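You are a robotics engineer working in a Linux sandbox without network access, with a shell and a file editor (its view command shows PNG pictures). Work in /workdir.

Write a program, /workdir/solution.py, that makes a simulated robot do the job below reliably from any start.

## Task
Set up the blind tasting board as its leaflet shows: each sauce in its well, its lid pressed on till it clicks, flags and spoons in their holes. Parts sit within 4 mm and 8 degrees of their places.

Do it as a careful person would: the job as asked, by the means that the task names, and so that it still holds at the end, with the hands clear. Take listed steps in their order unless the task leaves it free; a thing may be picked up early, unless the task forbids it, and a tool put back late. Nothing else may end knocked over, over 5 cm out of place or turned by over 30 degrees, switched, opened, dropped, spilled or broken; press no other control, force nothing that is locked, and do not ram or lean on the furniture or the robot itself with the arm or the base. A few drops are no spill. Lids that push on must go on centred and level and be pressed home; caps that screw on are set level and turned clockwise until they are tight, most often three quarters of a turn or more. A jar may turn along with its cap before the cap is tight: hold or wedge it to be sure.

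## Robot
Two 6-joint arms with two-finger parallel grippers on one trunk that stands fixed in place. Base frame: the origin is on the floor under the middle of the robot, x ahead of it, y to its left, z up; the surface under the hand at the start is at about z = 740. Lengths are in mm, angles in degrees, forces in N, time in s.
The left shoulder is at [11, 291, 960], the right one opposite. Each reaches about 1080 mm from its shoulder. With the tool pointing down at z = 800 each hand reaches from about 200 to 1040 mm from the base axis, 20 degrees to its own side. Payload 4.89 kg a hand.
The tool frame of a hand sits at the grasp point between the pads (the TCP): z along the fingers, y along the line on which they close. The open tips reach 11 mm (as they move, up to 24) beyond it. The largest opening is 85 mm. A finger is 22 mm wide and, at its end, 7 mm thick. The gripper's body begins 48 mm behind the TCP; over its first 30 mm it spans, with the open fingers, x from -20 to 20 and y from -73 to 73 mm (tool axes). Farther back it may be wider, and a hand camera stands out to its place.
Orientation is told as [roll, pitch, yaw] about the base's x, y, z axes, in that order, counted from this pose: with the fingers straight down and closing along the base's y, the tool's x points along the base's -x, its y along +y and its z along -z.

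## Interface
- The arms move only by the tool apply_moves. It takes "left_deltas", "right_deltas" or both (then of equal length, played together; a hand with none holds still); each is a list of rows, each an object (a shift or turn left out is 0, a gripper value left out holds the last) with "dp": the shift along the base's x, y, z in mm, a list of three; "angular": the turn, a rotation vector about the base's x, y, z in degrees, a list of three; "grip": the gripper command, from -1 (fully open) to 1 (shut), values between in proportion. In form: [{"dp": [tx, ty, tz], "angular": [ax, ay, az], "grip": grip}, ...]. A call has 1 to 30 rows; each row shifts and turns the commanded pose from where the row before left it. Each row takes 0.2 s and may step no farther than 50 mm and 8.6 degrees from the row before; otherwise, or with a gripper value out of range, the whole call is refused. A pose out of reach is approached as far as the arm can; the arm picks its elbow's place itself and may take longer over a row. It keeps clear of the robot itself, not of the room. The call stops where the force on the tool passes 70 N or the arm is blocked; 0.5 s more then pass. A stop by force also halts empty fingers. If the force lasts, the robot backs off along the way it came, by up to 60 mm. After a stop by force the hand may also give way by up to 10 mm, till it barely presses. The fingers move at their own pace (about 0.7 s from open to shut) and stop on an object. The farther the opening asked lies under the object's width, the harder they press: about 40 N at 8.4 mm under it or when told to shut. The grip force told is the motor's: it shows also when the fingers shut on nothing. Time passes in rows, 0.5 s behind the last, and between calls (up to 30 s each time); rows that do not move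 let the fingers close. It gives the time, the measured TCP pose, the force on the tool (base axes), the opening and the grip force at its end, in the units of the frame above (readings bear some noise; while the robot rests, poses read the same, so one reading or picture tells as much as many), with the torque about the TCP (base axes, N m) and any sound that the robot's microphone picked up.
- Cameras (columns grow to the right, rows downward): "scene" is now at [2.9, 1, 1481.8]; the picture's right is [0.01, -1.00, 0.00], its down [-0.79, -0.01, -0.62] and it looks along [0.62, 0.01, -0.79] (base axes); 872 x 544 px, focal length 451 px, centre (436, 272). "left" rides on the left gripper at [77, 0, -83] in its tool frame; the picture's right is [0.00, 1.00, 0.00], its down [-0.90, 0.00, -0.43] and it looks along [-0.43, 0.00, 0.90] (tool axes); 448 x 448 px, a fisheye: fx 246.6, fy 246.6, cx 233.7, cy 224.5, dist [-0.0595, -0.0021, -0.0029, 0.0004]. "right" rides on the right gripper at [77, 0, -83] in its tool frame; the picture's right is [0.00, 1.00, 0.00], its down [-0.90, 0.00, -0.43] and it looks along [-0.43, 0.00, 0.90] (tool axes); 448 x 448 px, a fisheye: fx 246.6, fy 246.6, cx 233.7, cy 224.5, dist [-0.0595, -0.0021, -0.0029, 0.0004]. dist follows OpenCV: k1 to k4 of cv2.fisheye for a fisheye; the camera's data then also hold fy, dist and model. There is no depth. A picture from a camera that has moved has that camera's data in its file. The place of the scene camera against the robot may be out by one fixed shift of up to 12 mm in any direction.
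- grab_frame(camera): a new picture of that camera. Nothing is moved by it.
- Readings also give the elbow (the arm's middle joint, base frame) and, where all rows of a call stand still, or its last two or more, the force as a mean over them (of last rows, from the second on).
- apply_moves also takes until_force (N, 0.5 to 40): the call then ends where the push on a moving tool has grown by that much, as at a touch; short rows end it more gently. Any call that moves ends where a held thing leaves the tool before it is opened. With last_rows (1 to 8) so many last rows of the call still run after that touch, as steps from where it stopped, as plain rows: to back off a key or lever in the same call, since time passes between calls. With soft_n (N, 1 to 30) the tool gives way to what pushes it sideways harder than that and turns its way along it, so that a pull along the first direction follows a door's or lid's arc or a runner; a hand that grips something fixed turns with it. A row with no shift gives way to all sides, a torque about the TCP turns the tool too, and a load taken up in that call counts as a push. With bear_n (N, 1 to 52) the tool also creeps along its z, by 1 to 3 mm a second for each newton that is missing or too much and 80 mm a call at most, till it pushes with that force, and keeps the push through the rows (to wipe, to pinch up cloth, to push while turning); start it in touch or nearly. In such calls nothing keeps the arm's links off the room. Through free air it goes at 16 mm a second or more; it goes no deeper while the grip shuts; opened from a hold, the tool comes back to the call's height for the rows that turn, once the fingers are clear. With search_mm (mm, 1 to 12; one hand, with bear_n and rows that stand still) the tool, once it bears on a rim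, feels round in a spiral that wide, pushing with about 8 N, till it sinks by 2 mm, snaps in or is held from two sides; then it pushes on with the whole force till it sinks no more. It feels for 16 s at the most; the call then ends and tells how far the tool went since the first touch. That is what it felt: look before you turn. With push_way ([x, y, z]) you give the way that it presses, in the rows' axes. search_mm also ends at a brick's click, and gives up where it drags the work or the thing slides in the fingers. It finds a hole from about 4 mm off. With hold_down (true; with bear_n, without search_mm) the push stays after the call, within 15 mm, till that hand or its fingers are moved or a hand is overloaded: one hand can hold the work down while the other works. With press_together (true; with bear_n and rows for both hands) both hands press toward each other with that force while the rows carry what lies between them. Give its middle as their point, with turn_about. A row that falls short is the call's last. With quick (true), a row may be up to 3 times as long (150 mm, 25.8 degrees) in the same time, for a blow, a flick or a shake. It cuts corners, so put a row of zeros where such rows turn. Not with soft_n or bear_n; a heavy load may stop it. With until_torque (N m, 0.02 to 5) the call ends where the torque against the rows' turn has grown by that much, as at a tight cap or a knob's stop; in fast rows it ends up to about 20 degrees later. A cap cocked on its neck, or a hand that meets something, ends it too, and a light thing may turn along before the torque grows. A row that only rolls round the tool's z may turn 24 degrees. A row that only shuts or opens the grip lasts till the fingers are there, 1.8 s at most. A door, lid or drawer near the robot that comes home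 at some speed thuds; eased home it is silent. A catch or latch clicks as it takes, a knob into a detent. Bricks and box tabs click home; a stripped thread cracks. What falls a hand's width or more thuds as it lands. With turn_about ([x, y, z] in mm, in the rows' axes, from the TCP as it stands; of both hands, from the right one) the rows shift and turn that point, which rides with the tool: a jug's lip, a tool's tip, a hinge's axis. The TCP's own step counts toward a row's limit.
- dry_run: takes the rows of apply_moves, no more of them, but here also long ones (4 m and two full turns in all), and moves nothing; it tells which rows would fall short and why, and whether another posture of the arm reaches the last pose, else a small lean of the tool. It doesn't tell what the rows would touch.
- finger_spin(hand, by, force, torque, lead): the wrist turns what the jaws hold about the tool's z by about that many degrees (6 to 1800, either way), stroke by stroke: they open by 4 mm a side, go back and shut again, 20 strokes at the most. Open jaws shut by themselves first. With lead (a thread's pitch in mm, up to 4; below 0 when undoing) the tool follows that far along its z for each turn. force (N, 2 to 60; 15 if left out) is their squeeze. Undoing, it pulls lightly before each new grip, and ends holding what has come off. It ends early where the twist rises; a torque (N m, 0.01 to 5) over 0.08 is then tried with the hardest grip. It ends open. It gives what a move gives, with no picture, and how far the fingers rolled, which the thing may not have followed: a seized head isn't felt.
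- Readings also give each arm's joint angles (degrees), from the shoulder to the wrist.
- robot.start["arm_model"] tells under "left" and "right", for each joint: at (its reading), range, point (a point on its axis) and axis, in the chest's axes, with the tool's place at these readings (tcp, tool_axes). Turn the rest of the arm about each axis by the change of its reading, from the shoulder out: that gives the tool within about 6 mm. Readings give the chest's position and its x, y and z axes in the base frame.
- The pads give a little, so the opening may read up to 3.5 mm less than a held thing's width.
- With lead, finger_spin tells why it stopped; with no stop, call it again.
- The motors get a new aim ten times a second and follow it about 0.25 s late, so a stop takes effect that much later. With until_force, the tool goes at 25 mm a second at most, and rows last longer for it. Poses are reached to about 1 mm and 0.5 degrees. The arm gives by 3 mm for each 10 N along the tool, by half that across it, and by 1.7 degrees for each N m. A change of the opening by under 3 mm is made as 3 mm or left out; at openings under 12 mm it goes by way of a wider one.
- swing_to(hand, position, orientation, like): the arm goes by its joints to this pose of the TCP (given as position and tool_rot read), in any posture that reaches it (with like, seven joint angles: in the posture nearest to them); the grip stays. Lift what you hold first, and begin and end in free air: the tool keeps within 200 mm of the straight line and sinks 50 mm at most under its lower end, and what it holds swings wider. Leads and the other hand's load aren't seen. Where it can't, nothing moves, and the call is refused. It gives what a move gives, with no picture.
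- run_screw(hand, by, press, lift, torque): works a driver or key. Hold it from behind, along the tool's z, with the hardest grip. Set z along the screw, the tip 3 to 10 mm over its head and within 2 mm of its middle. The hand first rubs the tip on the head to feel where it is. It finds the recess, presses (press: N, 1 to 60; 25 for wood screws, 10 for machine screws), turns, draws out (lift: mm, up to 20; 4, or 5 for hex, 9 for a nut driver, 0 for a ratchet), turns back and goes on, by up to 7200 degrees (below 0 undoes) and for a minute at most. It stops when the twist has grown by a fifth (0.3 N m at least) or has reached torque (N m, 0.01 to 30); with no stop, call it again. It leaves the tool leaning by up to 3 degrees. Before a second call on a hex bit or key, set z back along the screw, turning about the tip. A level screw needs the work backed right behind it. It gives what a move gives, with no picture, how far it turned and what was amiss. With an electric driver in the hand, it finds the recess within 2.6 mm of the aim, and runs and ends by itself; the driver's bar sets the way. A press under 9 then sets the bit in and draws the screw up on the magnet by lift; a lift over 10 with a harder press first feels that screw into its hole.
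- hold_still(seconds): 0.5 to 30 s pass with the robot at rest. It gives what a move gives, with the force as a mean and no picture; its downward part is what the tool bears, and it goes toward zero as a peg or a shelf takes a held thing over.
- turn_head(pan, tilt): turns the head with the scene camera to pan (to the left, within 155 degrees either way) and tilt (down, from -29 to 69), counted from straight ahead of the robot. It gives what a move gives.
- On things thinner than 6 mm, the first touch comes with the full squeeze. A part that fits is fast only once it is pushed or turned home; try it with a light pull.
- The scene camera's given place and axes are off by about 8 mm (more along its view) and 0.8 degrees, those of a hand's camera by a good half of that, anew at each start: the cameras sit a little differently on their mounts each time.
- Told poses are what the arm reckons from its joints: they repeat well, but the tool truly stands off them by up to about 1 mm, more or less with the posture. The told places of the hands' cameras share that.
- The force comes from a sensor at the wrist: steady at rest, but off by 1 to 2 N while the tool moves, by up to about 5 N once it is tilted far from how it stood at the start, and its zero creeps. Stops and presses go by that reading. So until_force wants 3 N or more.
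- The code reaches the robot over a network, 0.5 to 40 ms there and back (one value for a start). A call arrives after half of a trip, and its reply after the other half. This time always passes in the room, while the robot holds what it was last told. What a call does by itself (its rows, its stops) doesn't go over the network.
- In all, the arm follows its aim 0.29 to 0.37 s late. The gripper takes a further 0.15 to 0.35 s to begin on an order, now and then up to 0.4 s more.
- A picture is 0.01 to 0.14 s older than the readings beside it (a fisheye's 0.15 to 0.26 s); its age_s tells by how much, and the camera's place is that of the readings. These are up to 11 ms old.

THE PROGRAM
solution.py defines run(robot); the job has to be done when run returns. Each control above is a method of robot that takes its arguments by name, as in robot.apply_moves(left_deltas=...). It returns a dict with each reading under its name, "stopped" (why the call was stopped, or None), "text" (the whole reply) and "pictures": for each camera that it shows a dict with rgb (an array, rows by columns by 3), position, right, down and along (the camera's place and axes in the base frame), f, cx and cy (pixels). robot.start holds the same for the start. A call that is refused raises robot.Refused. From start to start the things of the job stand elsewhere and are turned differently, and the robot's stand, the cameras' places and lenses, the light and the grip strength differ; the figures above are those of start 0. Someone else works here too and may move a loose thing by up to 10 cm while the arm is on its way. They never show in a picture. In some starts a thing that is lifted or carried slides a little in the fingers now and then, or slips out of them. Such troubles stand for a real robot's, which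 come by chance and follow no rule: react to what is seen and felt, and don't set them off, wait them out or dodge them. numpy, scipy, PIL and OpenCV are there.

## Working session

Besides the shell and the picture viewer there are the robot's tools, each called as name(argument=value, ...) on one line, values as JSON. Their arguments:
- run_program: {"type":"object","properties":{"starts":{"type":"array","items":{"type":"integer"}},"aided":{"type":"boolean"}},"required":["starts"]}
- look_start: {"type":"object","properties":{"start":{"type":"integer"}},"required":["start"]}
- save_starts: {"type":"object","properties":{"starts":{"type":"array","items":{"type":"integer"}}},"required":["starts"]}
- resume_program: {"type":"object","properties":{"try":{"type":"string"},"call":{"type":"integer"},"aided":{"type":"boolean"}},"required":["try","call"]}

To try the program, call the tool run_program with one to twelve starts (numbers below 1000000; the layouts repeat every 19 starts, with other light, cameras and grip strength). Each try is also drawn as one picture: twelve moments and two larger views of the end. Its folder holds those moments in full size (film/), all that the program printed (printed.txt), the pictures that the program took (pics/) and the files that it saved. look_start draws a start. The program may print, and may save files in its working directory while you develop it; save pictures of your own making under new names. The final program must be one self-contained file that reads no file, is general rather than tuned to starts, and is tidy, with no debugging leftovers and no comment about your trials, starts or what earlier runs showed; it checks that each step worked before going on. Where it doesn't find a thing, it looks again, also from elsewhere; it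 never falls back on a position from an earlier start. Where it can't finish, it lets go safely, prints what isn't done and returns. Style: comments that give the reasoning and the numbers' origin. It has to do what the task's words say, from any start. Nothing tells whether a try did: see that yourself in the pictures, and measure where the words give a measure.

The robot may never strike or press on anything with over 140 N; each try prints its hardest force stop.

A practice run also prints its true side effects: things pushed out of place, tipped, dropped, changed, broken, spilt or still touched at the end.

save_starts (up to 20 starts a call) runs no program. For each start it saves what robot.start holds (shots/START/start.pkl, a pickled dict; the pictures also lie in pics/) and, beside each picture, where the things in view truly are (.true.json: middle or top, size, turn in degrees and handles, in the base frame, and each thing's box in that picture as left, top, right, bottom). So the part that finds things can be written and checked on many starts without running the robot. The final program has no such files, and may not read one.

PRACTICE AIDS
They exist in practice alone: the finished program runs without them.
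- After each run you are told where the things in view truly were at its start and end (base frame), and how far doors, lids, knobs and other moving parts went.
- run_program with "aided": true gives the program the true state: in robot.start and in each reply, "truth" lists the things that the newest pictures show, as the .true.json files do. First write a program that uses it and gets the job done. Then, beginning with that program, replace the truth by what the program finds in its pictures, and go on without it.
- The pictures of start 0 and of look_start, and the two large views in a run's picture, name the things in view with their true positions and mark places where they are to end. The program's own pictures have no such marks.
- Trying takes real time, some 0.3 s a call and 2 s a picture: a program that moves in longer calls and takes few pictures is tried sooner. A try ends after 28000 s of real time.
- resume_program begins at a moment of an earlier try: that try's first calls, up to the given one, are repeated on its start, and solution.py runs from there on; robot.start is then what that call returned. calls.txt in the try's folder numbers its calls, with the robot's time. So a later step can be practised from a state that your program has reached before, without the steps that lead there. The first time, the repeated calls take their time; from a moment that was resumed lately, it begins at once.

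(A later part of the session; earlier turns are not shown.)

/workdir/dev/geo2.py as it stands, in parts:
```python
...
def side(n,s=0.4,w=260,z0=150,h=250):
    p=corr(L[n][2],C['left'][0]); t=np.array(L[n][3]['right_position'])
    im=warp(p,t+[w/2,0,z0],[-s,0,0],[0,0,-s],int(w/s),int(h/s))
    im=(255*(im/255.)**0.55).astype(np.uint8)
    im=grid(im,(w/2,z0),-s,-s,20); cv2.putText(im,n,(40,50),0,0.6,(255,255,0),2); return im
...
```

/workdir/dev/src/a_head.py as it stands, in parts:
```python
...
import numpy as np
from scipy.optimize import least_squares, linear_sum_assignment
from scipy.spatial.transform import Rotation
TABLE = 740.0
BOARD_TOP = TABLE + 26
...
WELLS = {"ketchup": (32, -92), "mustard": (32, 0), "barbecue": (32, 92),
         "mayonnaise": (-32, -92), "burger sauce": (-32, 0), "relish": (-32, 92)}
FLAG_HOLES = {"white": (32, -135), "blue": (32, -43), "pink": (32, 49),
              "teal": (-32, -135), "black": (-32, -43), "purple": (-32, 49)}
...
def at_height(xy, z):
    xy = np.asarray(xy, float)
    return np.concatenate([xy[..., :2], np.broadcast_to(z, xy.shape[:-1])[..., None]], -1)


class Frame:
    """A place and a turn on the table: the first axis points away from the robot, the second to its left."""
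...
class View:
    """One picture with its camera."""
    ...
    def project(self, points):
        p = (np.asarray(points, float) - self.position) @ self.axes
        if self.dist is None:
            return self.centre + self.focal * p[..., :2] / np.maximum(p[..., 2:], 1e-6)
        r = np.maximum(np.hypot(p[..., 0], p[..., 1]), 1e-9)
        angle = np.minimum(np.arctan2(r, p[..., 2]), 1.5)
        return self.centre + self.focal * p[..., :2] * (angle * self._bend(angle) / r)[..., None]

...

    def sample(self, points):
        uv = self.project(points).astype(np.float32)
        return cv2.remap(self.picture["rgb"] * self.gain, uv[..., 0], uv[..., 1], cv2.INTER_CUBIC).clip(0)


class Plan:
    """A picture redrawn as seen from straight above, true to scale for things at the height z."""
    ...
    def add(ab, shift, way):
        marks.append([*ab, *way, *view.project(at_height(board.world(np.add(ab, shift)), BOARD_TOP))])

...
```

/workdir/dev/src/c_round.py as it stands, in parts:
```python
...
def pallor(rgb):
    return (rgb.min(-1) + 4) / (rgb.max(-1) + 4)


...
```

View /workdir/dev/m1.png

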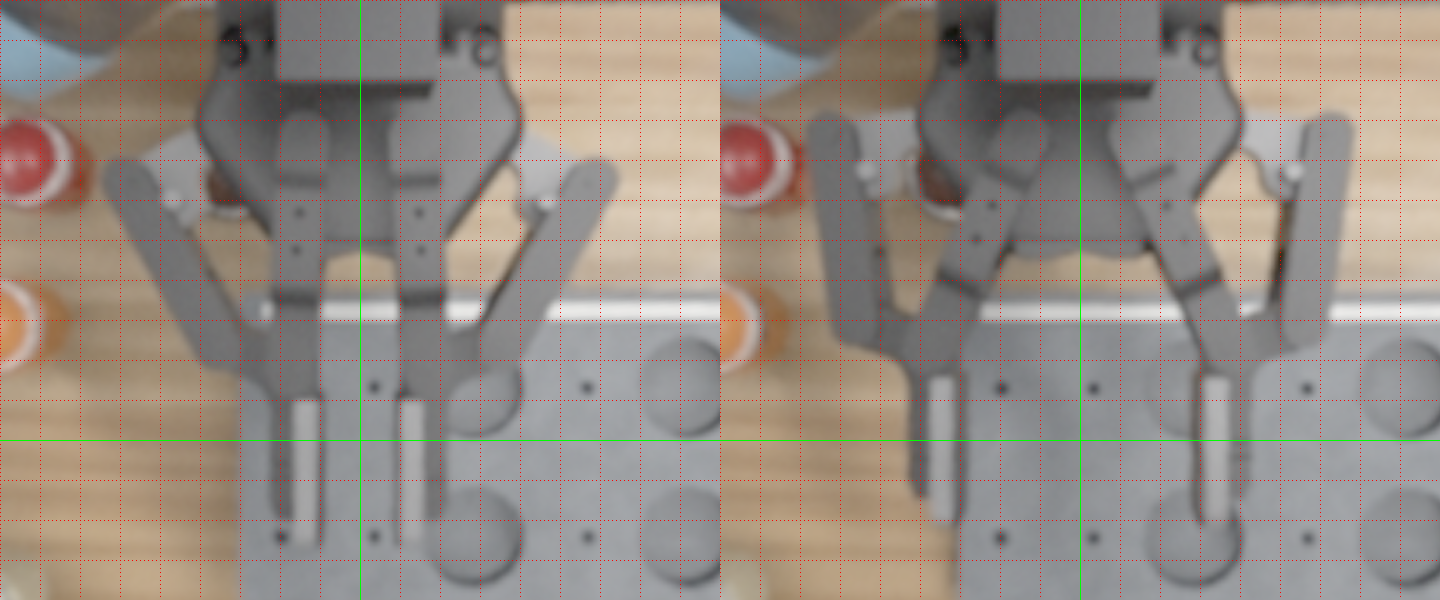

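```bash
cd /workdir/dev; cp -r src src_v1; cat > src/f_parts.py <<'E'


UP = np.array([0.0, 0.0, 1.0])


def turned(yaw, lean=0.0):
    return Rotation.from_euler("yz", [lean, yaw], degrees=True)


def prism(outline, *levels):
    return np.vstack([at_height(outline, z) for z in levels])


def disc(radius):
    return radius * SPOKES[::3]


def oblong(a0, a1, b0, b1):
    return np.array([(a0, b0), (a0, b1), (a1, b1), (a1, b0)], float)


class Shape:
    """A kind of part as convex pieces about its own axis z, from its foot up; fingers close on it along y."""

    def __init__(self, pieces, width, opening, squeeze, pinch, depth):
        self.pieces, self.height = pieces, pieces[-1][:, 2].max()
        self.width, self.opening, self.squeeze = width, opening, squeeze
        self.pinch, self.depth = pinch, depth
        self.round = width > 20


STEM = [prism(disc(2.6)[::2], z, z + 31) for z in (0, 31)]
BOWL = np.array([(11 * c, y, 92 + 16 * s) for c, s in SPOKES[::4] for y in (-2, 2)])
JAR = Shape([prism(disc(21), 0, 32), prism(disc(19), 32, JAR_HEIGHT)], 41.5, 58, 36, 25.5, 12)
LID = Shape([prism(disc(LID_RADIUS), 0, LID_HEIGHT)], 45.5, 62, 39, 7, 17)
FLAG = Shape(STEM + [prism(oblong(-14, 14, -2.5, 2.5), 62, 84)], 4.8, 24, 0, 73, 12)
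SPOON = Shape([prism(disc(3.2)[::2], z, z + 39) for z in (0, 39)] + [BOWL], 4.5, 24, 0, 90, 12)
SHAPES = {**dict.fromkeys(WELLS, JAR), "lid": LID, **dict.fromkeys(FLAG_HOLES, FLAG), "spoon": SPOON}


class Part:
    """A part's pose: the middle of its foot and its turn, in the base's axes or, while held, in the hand's."""

    def __init__(self, name, foot, turn=turned(0)):
        self.name, self.shape, self.foot, self.turn = name, SHAPES[name], np.array(foot, float), turn
        self.axes = turn.as_matrix()
        self.axis = self.axes[:, 2]
        self.top, self.middle = (self.foot + self.axis * self.shape.height * k for k in (1, 0.5))

    @classmethod
    def standing(cls, name, top):
        return cls(name, top - UP * SHAPES[name].height)

    @classmethod
    def about(cls, name, middle, turn):
        return cls(name, middle - turn.apply(UP) * SHAPES[name].height / 2, turn)

    @property
    def tilt(self):
        return np.degrees(np.arccos(self.axis[2].clip(-1, 1)))

    def solids(self):
        return [self.foot + piece @ self.axes.T for piece in self.shape.pieces]

    def flipped(self):
        return Part(self.name, self.top, self.turn * turned(0, 180))

    def near(self, other, distance, angle=15):
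        return (self.name == other.name and np.linalg.norm(self.middle - other.middle) < distance
                and self.axis @ other.axis > np.cos(np.radians(angle)))


def paint(image, cells, value):
    """Fills the hull of these points, which are given as row and column."""
    cv2.fillConvexPoly(image, cv2.convexHull((cells[:, ::-1] * 16).astype(np.int32)), value, shift=4)


def grown(image, radius):
    size = 2 * round(radius) + 1
    return cv2.dilate(image, cv2.getStructuringElement(cv2.MORPH_ELLIPSE, (size, size)))


class Relief:
    """How high the known things stand, at and within a margin of each spot in the arms' reach."""
    CORNER, SIZE = np.array([100, -600]), np.array([900, 1300])

    def __init__(self, solids, margin):
        z = np.full(self.SIZE, TABLE, np.float32)
        for solid in sorted(solids, key=lambda s: s[:, 2].max()):
            paint(z, solid[:, :2] - self.CORNER, solid[:, 2].max())
        self.z = grown(z, margin)

    def at(self, points):
        cells = np.round(points[..., :2] - self.CORNER).astype(int).clip(0, self.SIZE - 1)
        return self.z[cells[..., 0], cells[..., 1]]


class Change:
    """Where two pictures from the same viewpoint differ, drawn on the level of the board's top, a millimetre a cell.

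    A cell is 1 where something new shows, -1 where nothing does, and 0 where the pictures can't tell."""

    def __init__(self, before, after, centre, half, moved, standing):
        self.eye, self.corner = after.position, centre - half
        plans = [Plan(view, Frame(*centre, 0), half, BOARD_TOP, 1.0) for view in (before, after)]
        old, new = (np.log(cv2.GaussianBlur(plan.rgb, (0, 0), 0.7) + 20) for plan in plans)
        column, row = np.moveaxis(after.project(at_height(plans[1].xy, BOARD_TOP)) - after.centre, -1, 0)
        clear = (np.hypot(column, row) < 208) & ((row < 38) | ((abs(column) < 70) & (row < 140)))
        step = new - self.aligned(old, new, clear)
        step -= np.median(step[clear], 0) if clear.any() else 0
        self.step = step
        light = step.mean(-1)
        strength = np.maximum(np.ptp(step, axis=-1) / 0.13, np.maximum(light / 0.16, -light / 0.24))
        self.cells = (2 * (strength - 1)).clip(-1, 1).astype(np.float32)
        self.cells[(self.cells < 0) & self.covered(standing, 0)] = 0
        self.cells[self.covered(moved, 5) | ~clear] = 0

    @staticmethod
    def aligned(old, new, clear):
        """The old picture, shifted by the millimetre or so by which the two camera poses disagree."""
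        weight = clear.astype(np.float32)
        edges = [cv2.Laplacian(cv2.GaussianBlur(p.mean(-1), (0, 0), 1.5), -1) * weight for p in (old, new)]
        match = cv2.matchTemplate(edges[0], edges[1][3:-3, 3:-3], cv2.TM_CCORR)
        i, j = np.unravel_index(cv2.resize(match, None, fx=5, fy=5, interpolation=cv2.INTER_CUBIC).argmax(), (35, 35))
        shift = np.float32([[1, 0, (17 - j) / 5], [0, 1, (17 - i) / 5]])
        return cv2.warpAffine(old, shift, old.shape[1::-1], borderMode=cv2.BORDER_REPLICATE)

    def scale(self, z):
        return (self.eye[2] - BOARD_TOP) / (self.eye[2] - z)

    def cell_of(self, points):
        return self.eye[:2] - self.corner + (points[:, :2] - self.eye[:2]) * self.scale(points[:, 2:])

    def covered(self, solids, margin):
        mask = np.zeros(self.cells.shape, np.uint8)
        for solid in solids:
            paint(mask, self.cell_of(solid), 1)
        return grown(mask, margin) > 0

    def within(self, solids):
        """The cells that these solids would hide."""
        cells = [self.cell_of(solid) for solid in solids]
        every = np.vstack(cells)
        low, high = every.min(0).astype(int).clip(0), (every.max(0).astype(int) + 2).clip(0)
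        window = self.cells[low[0]:high[0], low[1]:high[1]]
        mask = np.zeros(np.maximum(window.shape, 1), np.uint8)
        for piece in cells:
            paint(mask, piece - low, 1)
        return window[mask > 0] if window.size else np.zeros(0)


def agreement(part, changes):
    solids = part.solids()
    sunk = max(TABLE - 1 - min(solid[:, 2].min() for solid in solids), 0)
    return sum(change.within(solids).sum() for change in changes) - 100 * sunk


def confirmed(part, changes):
    """Whether the part's outline is borne out by the pictures."""
    cells = [change.within(part.solids()) for change in changes]
    shown = [c for c in cells if np.count_nonzero(c) > 0.25 * max(len(c), 1)]
    return len(shown) >= 2 and np.mean([np.mean(c[c != 0] > 0) for c in shown]) > 0.55


def settle_pose(part, changes, spread, steps):
    """Shifts and turns the part by ever smaller random steps, keeping those that fit the pictures better."""
    random, best = np.random.default_rng(0), agreement(part, changes)
    lever = np.array([0.4 * part.shape.height] * 2 + [8]) if not part.shape.round else np.full(3, 20.0)
    for size in np.geomspace(spread, 0.4, steps):
        step = random.normal(0, size, 6) * (random.random(6) < 0.5)
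        trial = Part.about(part.name, part.middle + step[:3], part.turn * Rotation.from_rotvec(step[3:] / lever))
        score = agreement(trial, changes)
        if score >= best:
            part, best = trial, score
    return part


def new_blobs(changes, relief):
    """The clusters of points in space at which the pictures agree on something new, the strongest first."""
    size = changes[0].cells.shape
    xy = changes[0].corner + np.moveaxis(np.mgrid[:size[0]:2, :size[1]:2], 0, -1)
    levels = np.arange(TABLE + 2, TABLE + 112, 3)
    votes = np.zeros((len(levels), *xy.shape[:2]), np.float32)
    for change in changes:
        cells = grown(change.cells, 1)
        for k, z in enumerate(levels):
            at = change.cell_of(at_height(xy, z).reshape(-1, 3)).reshape(xy.shape).astype(np.float32)
            votes[k] += cv2.remap(cells, at[..., 1], at[..., 0], cv2.INTER_LINEAR)
    votes *= levels[:, None, None] > relief.at(xy) - 2
    labels, count = ndimage.label(votes > max(1.5, 0.55 * votes.max()), np.ones((3, 3, 3)))
    weights = ndimage.sum_labels(votes, labels, range(1, count + 1))
    blobs = [np.nonzero(labels == k + 1) for k in np.argsort(-weights)[:3] if weights[k] > 0.15 * weights.max()]
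    return [at_height(xy[i, j], levels[k]) for k, i, j in blobs if len(k) > 20]


def fit_fallen(name, changes, relief):
    """The pose in which the part best accounts for what is new in the pictures, or None."""
    guesses = []
    for blob in new_blobs(changes, relief):
        middle = blob.mean(0)
        if SHAPES[name].round:
            turns = [turned(0)] + [turned(yaw, lean) for yaw in range(0, 360, 60) for lean in (35, 80)]
            guesses += [Part.about(name, middle, turn) for turn in turns]
        else:
            way = np.linalg.svd(blob - middle, full_matrices=False)[2][0]
            for axis in (way, -way):
                turn = turned(np.degrees(np.arctan2(axis[1], axis[0])), np.degrees(np.arccos(axis[2])))
                guesses += [Part.about(name, middle - axis * back, turn * turned(spin))
                            for back in (0, 20) for spin in (30, 90, 150)]
    for keep, spread, steps in ((len(guesses), 8, 150), (5, 5, 500), (1, 2, 500)):
        guesses = [settle_pose(guess, changes, spread, steps) for guess in guesses[:keep]]
        guesses.sort(key=lambda part: -agreement(part, changes))
    return guesses[0] if guesses and confirmed(guesses[0], changes) else None


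def facing(views, part, radius, height, side):
    """Colours on a circle about the part's axis, where the surface, which faces that way, is turned to a camera."""
    out = at_height(SPOKES, 0) @ part.axes.T
    points = part.foot + radius * out + height * part.axis
    normals = side[0] * out + side[1] * part.axis
    colours = [np.zeros((0, 3))]
    for view in views:
        sight = view.position - points
        seen = (normals * sight).sum(1) > 0.3 * np.linalg.norm(sight, axis=1)
        colours.append(view.sample(points[None])[0][seen & view.shows(points)])
    return np.vstack(colours)


def right_way_round(part, views):
    """A jar's or lid's outline is the same both ways round: the pale neck, or the flat top, tells which end is which."""
    if part.shape is JAR:
        def neck(jar):
            colours = np.vstack([facing(views, jar, 19, 37, (1, 0)), facing(views, jar, 18, JAR_HEIGHT, (0, 1))])
            return np.median(pallor(colours)) if len(colours) else 0
        return max(part, part.flipped(), key=neck)
    if part.shape is LID:
        part = part if part.axis[2] > 0 else part.flipped()
        return part.flipped() if hollow(views, part) else part
    return part


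def hollow(views, lid):
    rings = [np.median(facing(views, lid, r, LID_HEIGHT, (0, 1)).mean(1)) for r in (4, 10, 16, 19)]
    return min(rings) < 0.85 * max(rings)
E
cat > src/b_arm.py <<'E'


NEAR_REACH, FAR_REACH = 300.0, 860.0
TOUCH = 3.5


class Setback(Exception):
    """A step did not come off and has to be tried anew."""


def tip_reach(gap):
    return 24 - 13 * (gap / 85) ** 3


def hand_points(gap):
    """Points that fill out the fingers, knuckles, body and camera, from the TCP, with the hand at yaw 0."""
    half, tip = gap / 2, -tip_reach(gap)
    boxes = [((-11, 11), (half, half + 7), (tip, tip + 6)), ((-11, 11), (half, half + 13), (tip + 6, tip + 41)),
             ((-20, 20), (half, half + 31), (tip + 41, 46)), ((-20, 20), (0, 55), (46, 58)),
             ((-20, 20), (55, 70), (58, 75)), ((-42, 42), (0, 42), (80, 140)), ((-98, -60), (0, 19), (78, 110))]
    sides = [np.stack(np.meshgrid(*(np.linspace(*span, n) for span, n in zip(spans, (6, 4, 3)))), -1) for spans in boxes]
    points = np.vstack([side.reshape(-1, 3) for side in sides])
    return np.vstack([points, points * [1, -1, 1]])


def tilt_and_yaw(turn):
    """A turn as a yaw followed by a tilt about a level axis. Blending these never takes the wrist the far way round."""
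    _, _, z, w = turn.as_quat()
    yaw = (np.degrees(2 * np.arctan2(z, w)) + 180) % 360 - 180
    return np.array([*(turn * turned(-yaw)).as_rotvec(degrees=True)[:2], yaw])


class Arm:
    def __init__(self, robot, side):
        self.robot, self.side, self.reading = robot, side, robot.start
        self.pivot = np.add(robot.start["arm_model"][side]["point"][0], robot.start["chest position"])[:2]
        self.outward = np.sign(self.pivot[1])
        self.mount, self.white = np.zeros(6), np.full(3, 200.0)
        self.calibrated = self.parked = self.clicked = False
        self.held = self.opening = None

    @property
    def position(self):
        return np.array(self.reading[self.side + "_position"], float)

    @property
    def turn(self):
        return Rotation.from_euler("xyz", self.reading[self.side + "_tool_rot"], degrees=True)

    @property
    def gap(self):
        return self.reading[self.side + "_finger_gap"]

    @property
    def lift_force(self):
        return self.reading[self.side + "_force"][2]

    @property
    def load(self):
        """The held part, in the base's axes."""
        return Part(self.held.name, self.point(self.held.foot), self.turn * self.held.turn)

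    def point(self, offset):
        return self.position + self.turn.apply(offset)

    def offset(self, point):
        return self.turn.inv().apply(point - self.position)

    def distance(self, xy):
        return np.linalg.norm(xy[:2] - self.pivot)

    def within_reach(self, xy):
        return self.pivot + (xy[:2] - self.pivot) * np.clip(self.distance(xy), NEAR_REACH, FAR_REACH) / self.distance(xy)

    def play(self, rows, **options):
        self.reading = self.robot.apply_moves(**{self.side + "_deltas": rows}, **options)
        self.parked = False
        self.clicked |= any(sound in str(self.reading.get("heard")) for sound in ("snap", "click"))
        if self.held and (self.gap < self.held.shape.width - 2.8 or "left the tool" in str(self.reading["stopped"])):
            self.held = None
            raise Setback("it slipped out of the fingers")
        return not self.reading["stopped"]

    def look(self):
        for _ in range(3):
            before = self.position
            self.play([{}])
            if np.linalg.norm(self.position - before) < 0.4:
                break
        return View(self.robot.grab_frame(camera=self.side)["pictures"][self.side], self.mount, self.white)

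    def grip(self, gap):
        if gap != self.opening:
            self.opening = gap
            self.play([{"grip": float(np.clip(1 - gap / 42.6, -1, 1))}])

    def take(self, held, slack=2.5):
        self.grip(held.shape.squeeze)
        if not -2.5 < self.gap - held.shape.width < slack:
            self.grip(self.gap + 14)
            raise Setback("the fingers did not close on it")
        self.held = held

    def let_go(self):
        self.held = None
        self.grip(self.gap + 14)

    def path(self, position, turn, step):
        start, ends = self.position, [tilt_and_yaw(t) for t in (self.turn, turn)]
        n = int(max(np.linalg.norm(position - start) / step, np.linalg.norm(ends[1] - ends[0]) / 7.5)) + 1
        path, angles = np.linspace(start, position, n + 1), np.linspace(*ends, n + 1)
        out = path[:, :2] - self.pivot
        r = np.linalg.norm(out, axis=1)
        path[:, :2] = self.pivot + out * (np.maximum(r, min(r[0], r[-1], NEAR_REACH + 30)) / r)[:, None]
        tilts, yaws = (Rotation.from_rotvec(angles * part, degrees=True) for part in (1 - UP, UP))
        return path, tilts * yaws

    def follow(self, path, turns, **options):
        spins = (turns[1:] * turns[:-1].inv()).as_rotvec(degrees=True)
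        rows = [{"dp": d.tolist(), "angular": s.tolist()} for d, s in zip(np.diff(path, axis=0), spins)]
        return all(self.play(rows[k:k + 30], **options) for k in range(0, len(rows), 30))

    def go(self, position, turn=None, step=35, **options):
        return self.follow(*self.path(np.array(position, float), self.turn if turn is None else turn, step), **options)

    def move(self, position, turn=None, step=35):
        for _ in range(2):
            if not self.go(position, turn, step):
                raise Setback("the arm was stopped: " + self.reading["stopped"])
            if np.linalg.norm(self.position - position) < 4:
                return
        raise Setback("the arm fell short")

    def rise(self, z, step=35):
        if self.position[2] < z - 2:
            self.move([*self.position[:2], z], step=step)

    def travel(self, position, turn, height):
        height = max(height, position[2])
        self.rise(height)
        self.move([*position[:2], height], turn)
        if height > position[2] + 2:
            self.move(position)

    def feel(self, position, step=4, force=TOUCH):
        """Goes straight there; False if it touches something on the way."""
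        return self.go(position, step=step, until_force=force)

    def lower(self, z, step=4, force=TOUCH):
        return self.feel([*self.position[:2], z], step, force)

    def centre(self, offset, xy, tolerance=0.35):
        for _ in range(5):
            error = xy[:2] - self.point(offset)[:2]
            if np.linalg.norm(error) < tolerance:
                return
            self.go(self.position + [*error, 0])

    def can_reach(self, positions, turn):
        rows = [{"dp": d.tolist()} for d in np.diff([self.position, *positions], axis=0)]
        rows[0]["angular"] = (turn * self.turn.inv()).as_rotvec(degrees=True).tolist()
        return "fall short" not in self.robot.dry_run(**{self.side + "_deltas": rows})["text"]

    def park(self):
        if not self.parked:
            self.travel([*self.pivot + [270, 200 * self.outward], 1030], turned(0), 1030)
            self.parked = True
E
python - <<'E'
p='src/a_head.py'; s=open(p).read()
s=s.replace("from scipy.optimize","from scipy import ndimage\nfrom scipy.optimize")
s=s.replace('''    def sample(self, points):''','''    def shows(self, points):
        """Whether a hand camera has these points inside its picture and clear of its open fingers."""
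        column, row = np.moveaxis(self.project(points) - self.centre, -1, 0)
        return (np.hypot(column, row) < 208) & ((row < 38) | ((abs(column) < 70) & (row < 140)))

    def sample(self, points):''')
open(p,'w').write(s)
p='src/f_parts.py'; s=open(p).read()
s=s.replace('''        column, row = np.moveaxis(after.project(at_height(plans[1].xy, BOARD_TOP)) - after.centre, -1, 0)
        clear = (np.hypot(column, row) < 208) & ((row < 38) | ((abs(column) < 70) & (row < 140)))
''','''        clear = after.shows(at_height(plans[1].xy, BOARD_TOP))
''')
open(p,'w').write(s)
E
```

```text
(no output)
```

```bash
cd /workdir; ls; ls dev dev/src runs; cat dev/build.sh; cat dev/src/a_head.py
```

```text
__pycache__
dev
pics
runs
shots
solution.py
start0
dev:
ba.pkl
ba.py
build.sh
cam.py
data.py
data2.py
exp_hand.py
exp_hand2.py
explib.py
geo1.py
geo2.py
leaf1.png
leafcmp.py
leaflets.png
lv.py
m1.png
m2.png
m3.png
mont.py
scenes0.png
scenes1.png
scenes2.png
src
src_v1
t_board.py
t_cal.py
t_dist.py
t_geo.py
t_jar.py
t_jar0.py
t_pol.py
t_rack.py
t_rack0.py
zoom.py

dev/src:
a_head.py
b_arm.py
c_round.py
d_rack.py
e_job.py
f_parts.py
x_collect.py
x_hook.py
x_reach.py
y_stats.py

runs:
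002_start1
003_start0
004_start0
005_start0
006_start0
007_start0
008_start10
008_start3
009_start3
010_start1
010_start10
010_start11
010_start13
010_start2
010_start3
010_start4
010_start5
010_start6
010_start9
011_start0
012_start1
012_start10
012_start11
012_start12
012_start2
012_start3
012_start4
012_start5
012_start6
012_start7
012_start8
012_start9
013_start0
014_start0
cd /workdir/dev/src; cat a_head.py c_round.py d_rack.py b_arm.py e_job.py x_hook.py > /workdir/solution.py; python -m py_compile /workdir/solution.py
"""Sets up the blind tasting board."""
import cv2
import numpy as np
from scipy import ndimage
from scipy.optimize import least_squares, linear_sum_assignment
from scipy.spatial.transform import Rotation

TABLE = 740.0
BOARD_TOP = TABLE + 26
BOARD_FRONT, BOARD_BACK, BOARD_RIGHT, BOARD_LEFT = -74.2, 64.0, -193.0, 127.5
STRIPE_FRONT, STRIPE_BACK, STRIPE_RIGHT, STRIPE_LEFT = -68.6, -61.4, -183.1, 117.5
WELLS = {"ketchup": (32, -92), "mustard": (32, 0), "barbecue": (32, 92),
         "mayonnaise": (-32, -92), "burger sauce": (-32, 0), "relish": (-32, 92)}
FLAG_HOLES = {"white": (32, -135), "blue": (32, -43), "pink": (32, 49),
              "teal": (-32, -135), "black": (-32, -43), "purple": (-32, 49)}
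SPOON_HOLES = [(32, -175), (-32, -175)]
SMALL_HOLES = np.array(list(FLAG_HOLES.values()) + SPOON_HOLES, float)


def unit(yaw):
    return np.array([np.cos(np.radians(yaw)), np.sin(np.radians(yaw))])


def at_height(xy, z):
    xy = np.asarray(xy, float)
    return np.concatenate([xy[..., :2], np.broadcast_to(z, xy.shape[:-1])[..., None]], -1)


class Frame:
    """A place and a turn on the table: the first axis points away from the robot, the second to its left."""

    def __init__(self, x, y, yaw):
        self.xy, self.yaw = np.array([x, y], float), float(yaw)
        self.axes = np.array([unit(yaw), unit(yaw + 90)])

    def world(self, ab):
        return self.xy + np.asarray(ab, float) @ self.axes

    def local(self, xy):
        return (np.asarray(xy, float)[..., :2] - self.xy) @ self.axes.T


class View:
    """One picture with its camera."""

    def __init__(self, picture, mount=np.zeros(6), white=np.full(3, 200.0)):
        self.picture, self.gain = picture, (200 / white).astype(np.float32)
        axes = np.stack([picture["right"], picture["down"], picture["along"]], 1)
        self.position = picture["position"] + axes @ mount[:3]
        self.axes = axes @ Rotation.from_rotvec(mount[3:], degrees=True).as_matrix()
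        self.focal = np.array([picture["f"], picture.get("fy", picture["f"])])
        self.centre = np.array([picture["cx"], picture["cy"]])
        self.dist = picture["dist"] if picture.get("model") == "fisheye" else None

    def _bend(self, angle):
        return np.polyval([*self.dist[::-1], 1.0], angle * angle)

    def project(self, points):
        p = (np.asarray(points, float) - self.position) @ self.axes
        if self.dist is None:
            return self.centre + self.focal * p[..., :2] / np.maximum(p[..., 2:], 1e-6)
        r = np.maximum(np.hypot(p[..., 0], p[..., 1]), 1e-9)
        angle = np.minimum(np.arctan2(r, p[..., 2]), 1.5)
        return self.centre + self.focal * p[..., :2] * (angle * self._bend(angle) / r)[..., None]

    def on_level(self, uv, z):
        """The points at the height z that these pixels look at."""
        m = (np.asarray(uv, float) - self.centre) / self.focal
        if self.dist is None:
            ray = at_height(m, 1.0)
        else:
            bent = np.maximum(np.hypot(m[..., 0], m[..., 1]), 1e-9)
            angle = bent
            for _ in range(8):
                angle = bent / self._bend(angle)
            ray = at_height(m * (np.sin(angle) / bent)[..., None], np.cos(angle))
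        ray = ray @ self.axes.T
        return self.position + ray * ((z - self.position[2]) / ray[..., 2])[..., None]

    def shows(self, points):
        """Whether a hand camera has these points inside its picture and clear of its open fingers."""
        column, row = np.moveaxis(self.project(points) - self.centre, -1, 0)
        return (np.hypot(column, row) < 208) & ((row < 38) | ((abs(column) < 70) & (row < 140)))

    def sample(self, points):
        uv = self.project(points).astype(np.float32)
        return cv2.remap(self.picture["rgb"] * self.gain, uv[..., 0], uv[..., 1], cv2.INTER_CUBIC).clip(0)


class Plan:
    """A picture redrawn as seen from straight above, true to scale for things at the height z."""

    def __init__(self, view, frame, half, z, step):
        self.frame, self.step = frame, step
        self.a, self.b = (step * np.arange(-int(h / step), int(h / step) + 1) for h in half)
        self.xy = frame.world(np.stack(np.meshgrid(self.a, self.b, indexing="ij"), -1))
        self.rgb = view.sample(at_height(self.xy, z))


def lightness(rgb):
    return np.log(rgb.mean(-1) + 4)


def greyness(rgb):
    return np.log((rgb[..., 2] + 4) / (rgb[..., 0] + 4))


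def mean_under(image, mask):
    return cv2.filter2D(image, -1, mask.astype(np.float32) / mask.sum(), borderType=cv2.BORDER_REPLICATE)


def box(ab, a0, a1, b0, b1, grow=0):
    return (ab[..., 0] > a0 - grow) & (ab[..., 0] < a1 + grow) & (ab[..., 1] > b0 - grow) & (ab[..., 1] < b1 + grow)


def find_board(view, around, half, yaws):
    plan = Plan(view, Frame(*around, 0), np.add(half, 220), BOARD_TOP, 2.5)
    grey, light = greyness(plan.rgb).clip(-0.9, 0.2), lightness(plan.rgb)
    r = np.arange(-88, 89) * plan.step
    offsets = np.stack(np.meshgrid(r, r, indexing="ij"), -1)
    best = (-9, None)
    for yaw in yaws:
        ab = Frame(0, 0, yaw).local(offsets)
        outline = BOARD_FRONT, BOARD_BACK, BOARD_RIGHT, BOARD_LEFT
        stripe = STRIPE_FRONT, STRIPE_BACK, STRIPE_RIGHT, STRIPE_LEFT
        slab = mean_under(grey, box(ab, *outline)) - mean_under(grey, box(ab, *outline, 20) & ~box(ab, *outline))
        line = mean_under(light, box(ab, *stripe)) - mean_under(light, box(ab, *stripe, 7) & ~box(ab, *stripe))
        score = (slab.clip(0) * line.clip(0))[88:-88, 88:-88]
        i, j = np.unravel_index(score.argmax(), score.shape)
        if score[i, j] > best[0]:
            best = score[i, j], Frame(*plan.xy[i + 88, j + 88], yaw)
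    return best[1] if best[0] > 0.15 else None


def hole_offset(view, frame, z):
    """How far from the frame's origin an empty small hole lies, or None if there is none within 3.5 mm."""
    plan = Plan(view, frame, (11, 11), z, 0.4)
    light, shift = plan.rgb.mean(-1), np.zeros(2)
    for _ in range(4):
        r = np.hypot(plan.a[:, None] - shift[0], plan.b - shift[1])
        rim = light[(r > 5.5) & (r < 7.5)]
        level = np.median(rim)
        weight = (0.8 * level - light).clip(0) * (r < 5.5) + 1e-6
        shift = np.array([weight.sum(1) @ plan.a, weight.sum(0) @ plan.b]) / weight.sum()
    clean = light[r < 2].mean() < 0.6 * level and rim.std() < 0.15 * level
    return shift if clean and np.hypot(*shift) < 3.5 else None


def board_marks(view, board):
    """Finds the small holes and points of the stripe within 3 mm of where this board pose has them.

    Each row gives the mark's place on the board, the direction in which it is sharp, and its pixel."""
    step, marks = 0.4, []

    def add(ab, shift, way):
        marks.append([*ab, *way, *view.project(at_height(board.world(np.add(ab, shift)), BOARD_TOP))])

    def patch(ab, half):
        plan = Plan(view, Frame(*board.world(ab), board.yaw), half, BOARD_TOP, step)
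        return plan.rgb.mean(-1), plan.a, plan.b

    for hole in SMALL_HOLES:
        shift = hole_offset(view, Frame(*board.world(hole), board.yaw), BOARD_TOP)
        if shift is not None:
            add(hole, shift, (1, 0))
            add(hole, shift, (0, 1))

    def crossing(profile, along, rising):
        """Where the profile steps between grey and white, if that step is clean."""
        slope = np.gradient(cv2.GaussianBlur(profile[None], (0, 0), 1.5)[0]) * (1 if rising else -1)
        k = slope[5:-5].argmax() + 5
        if slope[k] < 0.04 * profile.max() or not 5 < k < len(slope) - 6:
            return None
        weight = slope[k - 4:k + 5].clip(0) ** 2
        return weight @ along[k - 4:k + 5] / weight.sum()

    middle, width = (STRIPE_FRONT + STRIPE_BACK) / 2, STRIPE_BACK - STRIPE_FRONT
    for b in np.linspace(STRIPE_RIGHT + 10, STRIPE_LEFT - 10, 12):
        light, a, _ = patch((middle, b), (9, 5))
        edges = [crossing(light.mean(1), a, rising) for rising in (True, False)]
        if None not in edges and abs(edges[1] - edges[0] - width) < 1.2:
            add((middle, b), (np.mean(edges), 0), (1, 0))
    for end, rising in ((STRIPE_RIGHT, True), (STRIPE_LEFT, False)):
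        light, _, b = patch((middle, end), (1.5, 6))
        edge = crossing(light.mean(0), b, rising)
        if edge is not None:
            add((middle, end), (0, edge), (0, 1))
    return np.array(marks).reshape(-1, 6)


def mark_errors(view, board, marks):
    seen = board.local(view.on_level(marks[:, 4:], BOARD_TOP))
    return ((seen - marks[:, :2]) * marks[:, 2:4]).sum(1)


def align_board(view, board, reach):
    """Shifts a board pose by up to reach, to where its stripe and holes best match the picture."""
    plan = Plan(view, board, (80 + reach, 200 + reach), BOARD_TOP, 1.0)
    ab = np.stack(np.meshgrid(np.arange(-80, 81), np.arange(-200, 201), indexing="ij"), -1)
    r = np.linalg.norm(ab[:, :, None] - SMALL_HOLES, axis=-1).min(-1)
    stripe = STRIPE_FRONT, STRIPE_BACK, STRIPE_RIGHT, STRIPE_LEFT
    light = lightness(plan.rgb)
    score = (mean_under(light, box(ab, *stripe)) - mean_under(light, box(ab, *stripe, 4) & ~box(ab, *stripe))
             + mean_under(light, (r > 4) & (r < 7)) - mean_under(light, r < 3))[80:-80, 200:-200]
    i, j = np.unravel_index(score.argmax(), score.shape)
    return Frame(*plan.xy[i + 80, j + 200], board.yaw)


def fit_board(view, board):
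    """The board's pose as this picture shows it, or None."""
    for _ in range(2):
        marks = board_marks(view, board)
        if min(marks[:, 2].sum() / 5, marks[:, 3].sum() / 2) < 1:
            return None
        fit = least_squares(lambda p: mark_errors(view, Frame(*p), marks), [*board.xy, board.yaw],
                            loss="cauchy", f_scale=0.3)
        board = Frame(*fit.x)
    return board if np.median(abs(fit.fun)) < 0.5 else None


def fit_mount(pictures, board, mount):
    """How a hand camera truly sits: the correction under which all its pictures show the same board."""
    for _ in range(3):
        views = [View(p, mount) for p in pictures]
        marks = [board_marks(v, align_board(v, board, 25)) for v in views]

        def errors(p):
            found = [mark_errors(View(q, p[3:]), Frame(*p[:3]), m) for q, m in zip(pictures, marks)]
            return np.concatenate(found + [p[3:] / [50, 50, 50, 5, 5, 5]])

        fit = least_squares(errors, [*board.xy, board.yaw, *mount], loss="soft_l1", f_scale=0.4)
        board, mount = Frame(*fit.x[:3]), fit.x[3:]
    return (mount, board) if len(fit.fun) > 60 and np.median(abs(fit.fun)) < 0.4 else None


def stripe_white(view, board):
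    ab = np.linspace([-65, STRIPE_RIGHT + 15], [-65, STRIPE_LEFT - 15], 30)
    return np.median(view.sample(at_height(board.world(ab), BOARD_TOP)[None])[0], 0)
```

```bash
cd /workdir; cat dev/src/c_round.py dev/src/d_rack.py
```

```text
JAR_HEIGHT, JAR_MOUTH, LID_HEIGHT, LID_RADIUS = 41.0, 16.6, 12.0, 23.0
SPOKES = unit(np.arange(0, 360, 7.5)).T


def pallor(rgb):
    return (rgb.min(-1) + 4) / (rgb.max(-1) + 4)


def blueness(rgb):
    return np.log(rgb[..., 2] + 10)


def around(view, centre, radii):
    """Colours on circles about a point: one row for each spoke, one column for each radius."""
    return view.sample(at_height(np.add(centre[:2], SPOKES[:, None] * np.array(radii, float)[:, None]), centre[2]))


def fit_circle(view, centre, radius, feature):
    """Fits a level circle to where the feature rises outward. Gives its middle, radius and the share of it seen."""
    circle, z = np.array([*centre[:2], radius], float), centre[2]
    for reach in (4.0, 2.5, 2.0):
        radii = circle[2] + np.arange(-reach - 1, reach + 1.1, 0.25)
        profiles = feature(around(view, [*circle[:2], z], radii))
        profiles = (np.roll(profiles, 1, 0) + 2 * profiles + np.roll(profiles, -1, 0)) / 4
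        slope = np.gradient(cv2.GaussianBlur(profiles, (9, 1), 2), axis=1)[:, 4:-4].clip(1e-5)
        weight = (slope / slope.max(1, keepdims=True)) ** 6
        edge = circle[:2] + SPOKES * (weight @ radii[4:-4] / weight.sum(1))[:, None]
        sharp = (slope.max(1) / np.median(slope.max(1))).clip(0, 1)

        def errors(c):
            return np.append((np.linalg.norm(edge - c[:2], axis=1) - c[2]) * sharp, 0.3 * (c[2] - radius))

        circle = least_squares(errors, circle, loss="cauchy", f_scale=0.5).x
    seen = np.mean((abs(errors(circle)[:-1]) < sharp) & (sharp > 0.3))
    return np.array([*circle[:2], z]), circle[2], seen


def fit_mouth(view, centre, sauce):
    return fit_circle(view, centre, JAR_MOUTH, pallor if sauce == "mayonnaise" else lambda rgb: rgb[..., 2])


def fit_lid(view, centre):
    return fit_circle(view, centre, LID_RADIUS, lambda rgb: -rgb[..., 2])


def sauce_in(view, centre):
    colours = around(view, centre, [4, 7, 10, 12]).reshape(-1, 3)
    colour = np.median(colours[pallor(colours) <= np.median(pallor(colours))], 0)
    red, green = colour[:2] - colour[2]
    if max(red, green) < 12:
        return None
    hue = green / max(red, 1)
    if pallor(colour) > 0.66:
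        return "mayonnaise" if 0.65 < hue < 1.05 and colour[0] > 70 else None
    if hue > 1.15:
        return "relish"
    if hue > 0.6:
        return "mustard"
    if hue < 0.14:
        return "ketchup"
    return "barbecue" if red < 68 else "burger sauce"


def bright_rings(view, frame, half, z, radius):
    plan = Plan(view, frame, np.add(half, 30), z, 1.5)
    r = np.hypot(*np.mgrid[-20:21, -20:21]) * plan.step - radius
    blue = blueness(plan.rgb)
    score = mean_under(blue, abs(r) < 1.6) - mean_under(blue, abs(r - 6.5) < 2)
    peaks = (score > 0.22) & (score == cv2.dilate(score, np.ones((15, 15))))
    return at_height(plan.xy[20:-20, 20:-20][peaks[20:-20, 20:-20]], z)


def jar_at(view, guess):
    """The sauce and the middle of the mouth of an open jar near this point, or None."""
    sauce = sauce_in(view, guess)
    if sauce is None:
        return None
    centre, radius, seen = fit_mouth(view, guess, sauce)
    inside, neck = pallor(around(view, centre, [12, 18])).T
    ring = np.median(neck - inside) / max(1 - np.median(inside), 0.1)
    if (seen > 0.55 and abs(radius - JAR_MOUTH) < 1.8 and sauce_in(view, centre) == sauce
            and np.median(neck) > 0.68 and ring > (0.15 if sauce == "mayonnaise" else 0.4)):
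        return sauce, centre
    return None


def lid_at(view, guess):
    if np.percentile(pallor(around(view, guess, [0, 6, 12, 17])), 10) < 0.85:
        return None
    centre, radius, seen = fit_lid(view, guess)
    top = around(view, centre, [0, 6, 12, 19])
    if seen > 0.6 and abs(radius - LID_RADIUS) < 1.5 and np.percentile(top, 5) > 0.6 * np.median(top) > 50:
        return "lid", centre
    return None


def find_parts(view, frame, half):
    """Name and top of each open jar and lid that stands on the table in this area."""
    jars = [jar_at(view, p) for p in bright_rings(view, frame, half, TABLE + JAR_HEIGHT, 18)]
    lids = [lid_at(view, p) for p in bright_rings(view, frame, half, TABLE + LID_HEIGHT, 20)]
    return ([jar for jar in jars if jar]
            + [lid for lid in lids if lid and np.mean(pallor(around(view, lid[1], [34])) < 0.72) > 0.4])


def clutter(view, xy):
    """A map about xy of all that is neither bare wood nor flat tape."""
    plan = Plan(view, Frame(*xy, 0), (130, 130), TABLE + 15, 2.0)
    rgb = cv2.GaussianBlur(plan.rgb, (0, 0), 0.8)
    hue = (rgb[..., 1] - rgb[..., 2]) / np.maximum(rgb[..., 0] - rgb[..., 2], 1)
    wood = (hue > 0.42) & (hue < 0.72) & (pallor(rgb) > 0.36) & (pallor(rgb) < 0.74)
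    dark = ((rgb.max(-1) < 75) & ~wood).astype(np.uint8)
    tape = dark - cv2.morphologyEx(dark, cv2.MORPH_OPEN, cv2.getStructuringElement(cv2.MORPH_ELLIPSE, (13, 13)))
    other = cv2.morphologyEx((~wood & (tape == 0)).astype(np.uint8), cv2.MORPH_OPEN, np.ones((3, 3)))
    return cv2.GaussianBlur(other.astype(np.float32), (0, 0), 2.5)


RACK_TOP, RACK_HALF = TABLE + 24, np.array([21.0, 172.0])
RACK_SLOTS = [(0, 154 - 44 * k) for k in range(8)]
FLAG_COLOURS = {"white": (118, 112, 108), "blue": (48, 59, 98), "pink": (98, 52, 65),
                "teal": (31, 73, 70), "black": (30, 27, 27), "purple": (74, 50, 83)}
NO_FLAG = (100, 82, 66)


def find_rack(view, frame, half):
    plan = Plan(view, frame, np.add(half, 200), RACK_TOP - 12, 2.5)
    rgb = plan.rgb
    hue = (rgb[..., 1] - rgb[..., 2]) / np.maximum(rgb[..., 0] - rgb[..., 2], 1)
    brown = (hue > 0.05) & (hue < 0.43) & (pallor(rgb) < 0.82) & (rgb[..., 0] > rgb[..., 1])
    brown = brown.astype(np.float32)
    offsets = np.moveaxis(np.mgrid[-80:81, -80:81], 0, -1) * plan.step
    outline = -RACK_HALF[0], RACK_HALF[0], -RACK_HALF[1], RACK_HALF[1]
    green = np.log(rgb[..., 1] + 4)
    best = (0.0, None)
    for yaw in range(-36, 37, 2):
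        ab = Frame(0, 0, yaw).local(offsets)
        inside, rim = box(ab, *outline), box(ab, *outline, 12) & ~box(ab, *outline)
        score = ((mean_under(brown, inside) - mean_under(brown, rim)).clip(0)
                 * (mean_under(green, rim) - mean_under(green, inside)).clip(0))[80:-80, 80:-80]
        i, j = np.unravel_index(score.argmax(), score.shape)
        if score[i, j] > best[0]:
            best = score[i, j], Frame(*plan.xy[i + 80, j + 80], frame.yaw + yaw)
    return best[1] if best[0] > 0.06 else None


def fit_rack(view, rack):
    """Fits the rack's outline: its top edges, and its foot on the sides that face the camera."""
    start, half = rack, RACK_HALF
    for reach in (9, 5, 3):
        across, edges = np.arange(-reach - 1.5, reach + 1.6, 0.5), []
        for axis, count in ((0, 24), (1, 5)):
            for sign in (-1, 1):
                out, along = np.eye(2)[axis] * sign, np.eye(2)[1 - axis]
                z = TABLE if rack.local(view.position) @ out > half[axis] else RACK_TOP
                for t in np.linspace(-1, 1, count) * (half[1 - axis] - 6):
                    ab = out * half[axis] + (t + np.arange(-2, 3))[:, None, None] * along + across[:, None] * out
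                    rgb = view.sample(at_height(rack.world(ab), z)).mean(0)
                    slope = np.gradient(cv2.GaussianBlur(rgb[None, :, 1], (7, 1), 1.5)[0])[3:-3]
                    k = slope.argmax()
                    if slope[k] > 0.012 * rgb[k + 3, 1] and pallor(rgb[[k, k + 6]]).max() < 0.8:
                        weight = (slope.clip(0) / slope[k]) ** 6
                        edges.append([*rack.world(ab[2, 3:-3].T @ weight / weight.sum()), *out, half[axis]])
        edges = np.array(edges).reshape(-1, 5)

        def errors(p):
            off = (Frame(*p).local(edges[:, :2]) * edges[:, 2:4]).sum(1) - edges[:, 4]
            return np.append(off, 0.02 * (p - [*start.xy, start.yaw]))

        fit = least_squares(errors, [*rack.xy, rack.yaw], loss="cauchy", f_scale=0.7)
        rack = Frame(*fit.x)
    good = abs(fit.fun[:-3]) < 1.2
    sides = [np.sum(good & (edges[:, 2:4] == out).all(1)) for out in ((1, 0), (-1, 0), (0, 1), (0, -1))]
    return rack if min(sides[:2]) >= 6 and sum(sides[:2]) >= 20 else None


def plate_colour(view, frame, ab, foot):
    b, z = np.meshgrid(np.arange(-9.0, 10), foot + np.arange(66.0, 82))
    points = at_height(frame.world(np.add(ab, np.stack([0 * b - 2, b], -1))), z)
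    return np.median(view.sample(points).reshape(-1, 3), 0)


def colour_distance(one, other):
    ratio = np.log(np.add(one, 4) / np.add(other, 4))
    return np.linalg.norm(ratio - 0.75 * ratio.mean())
```

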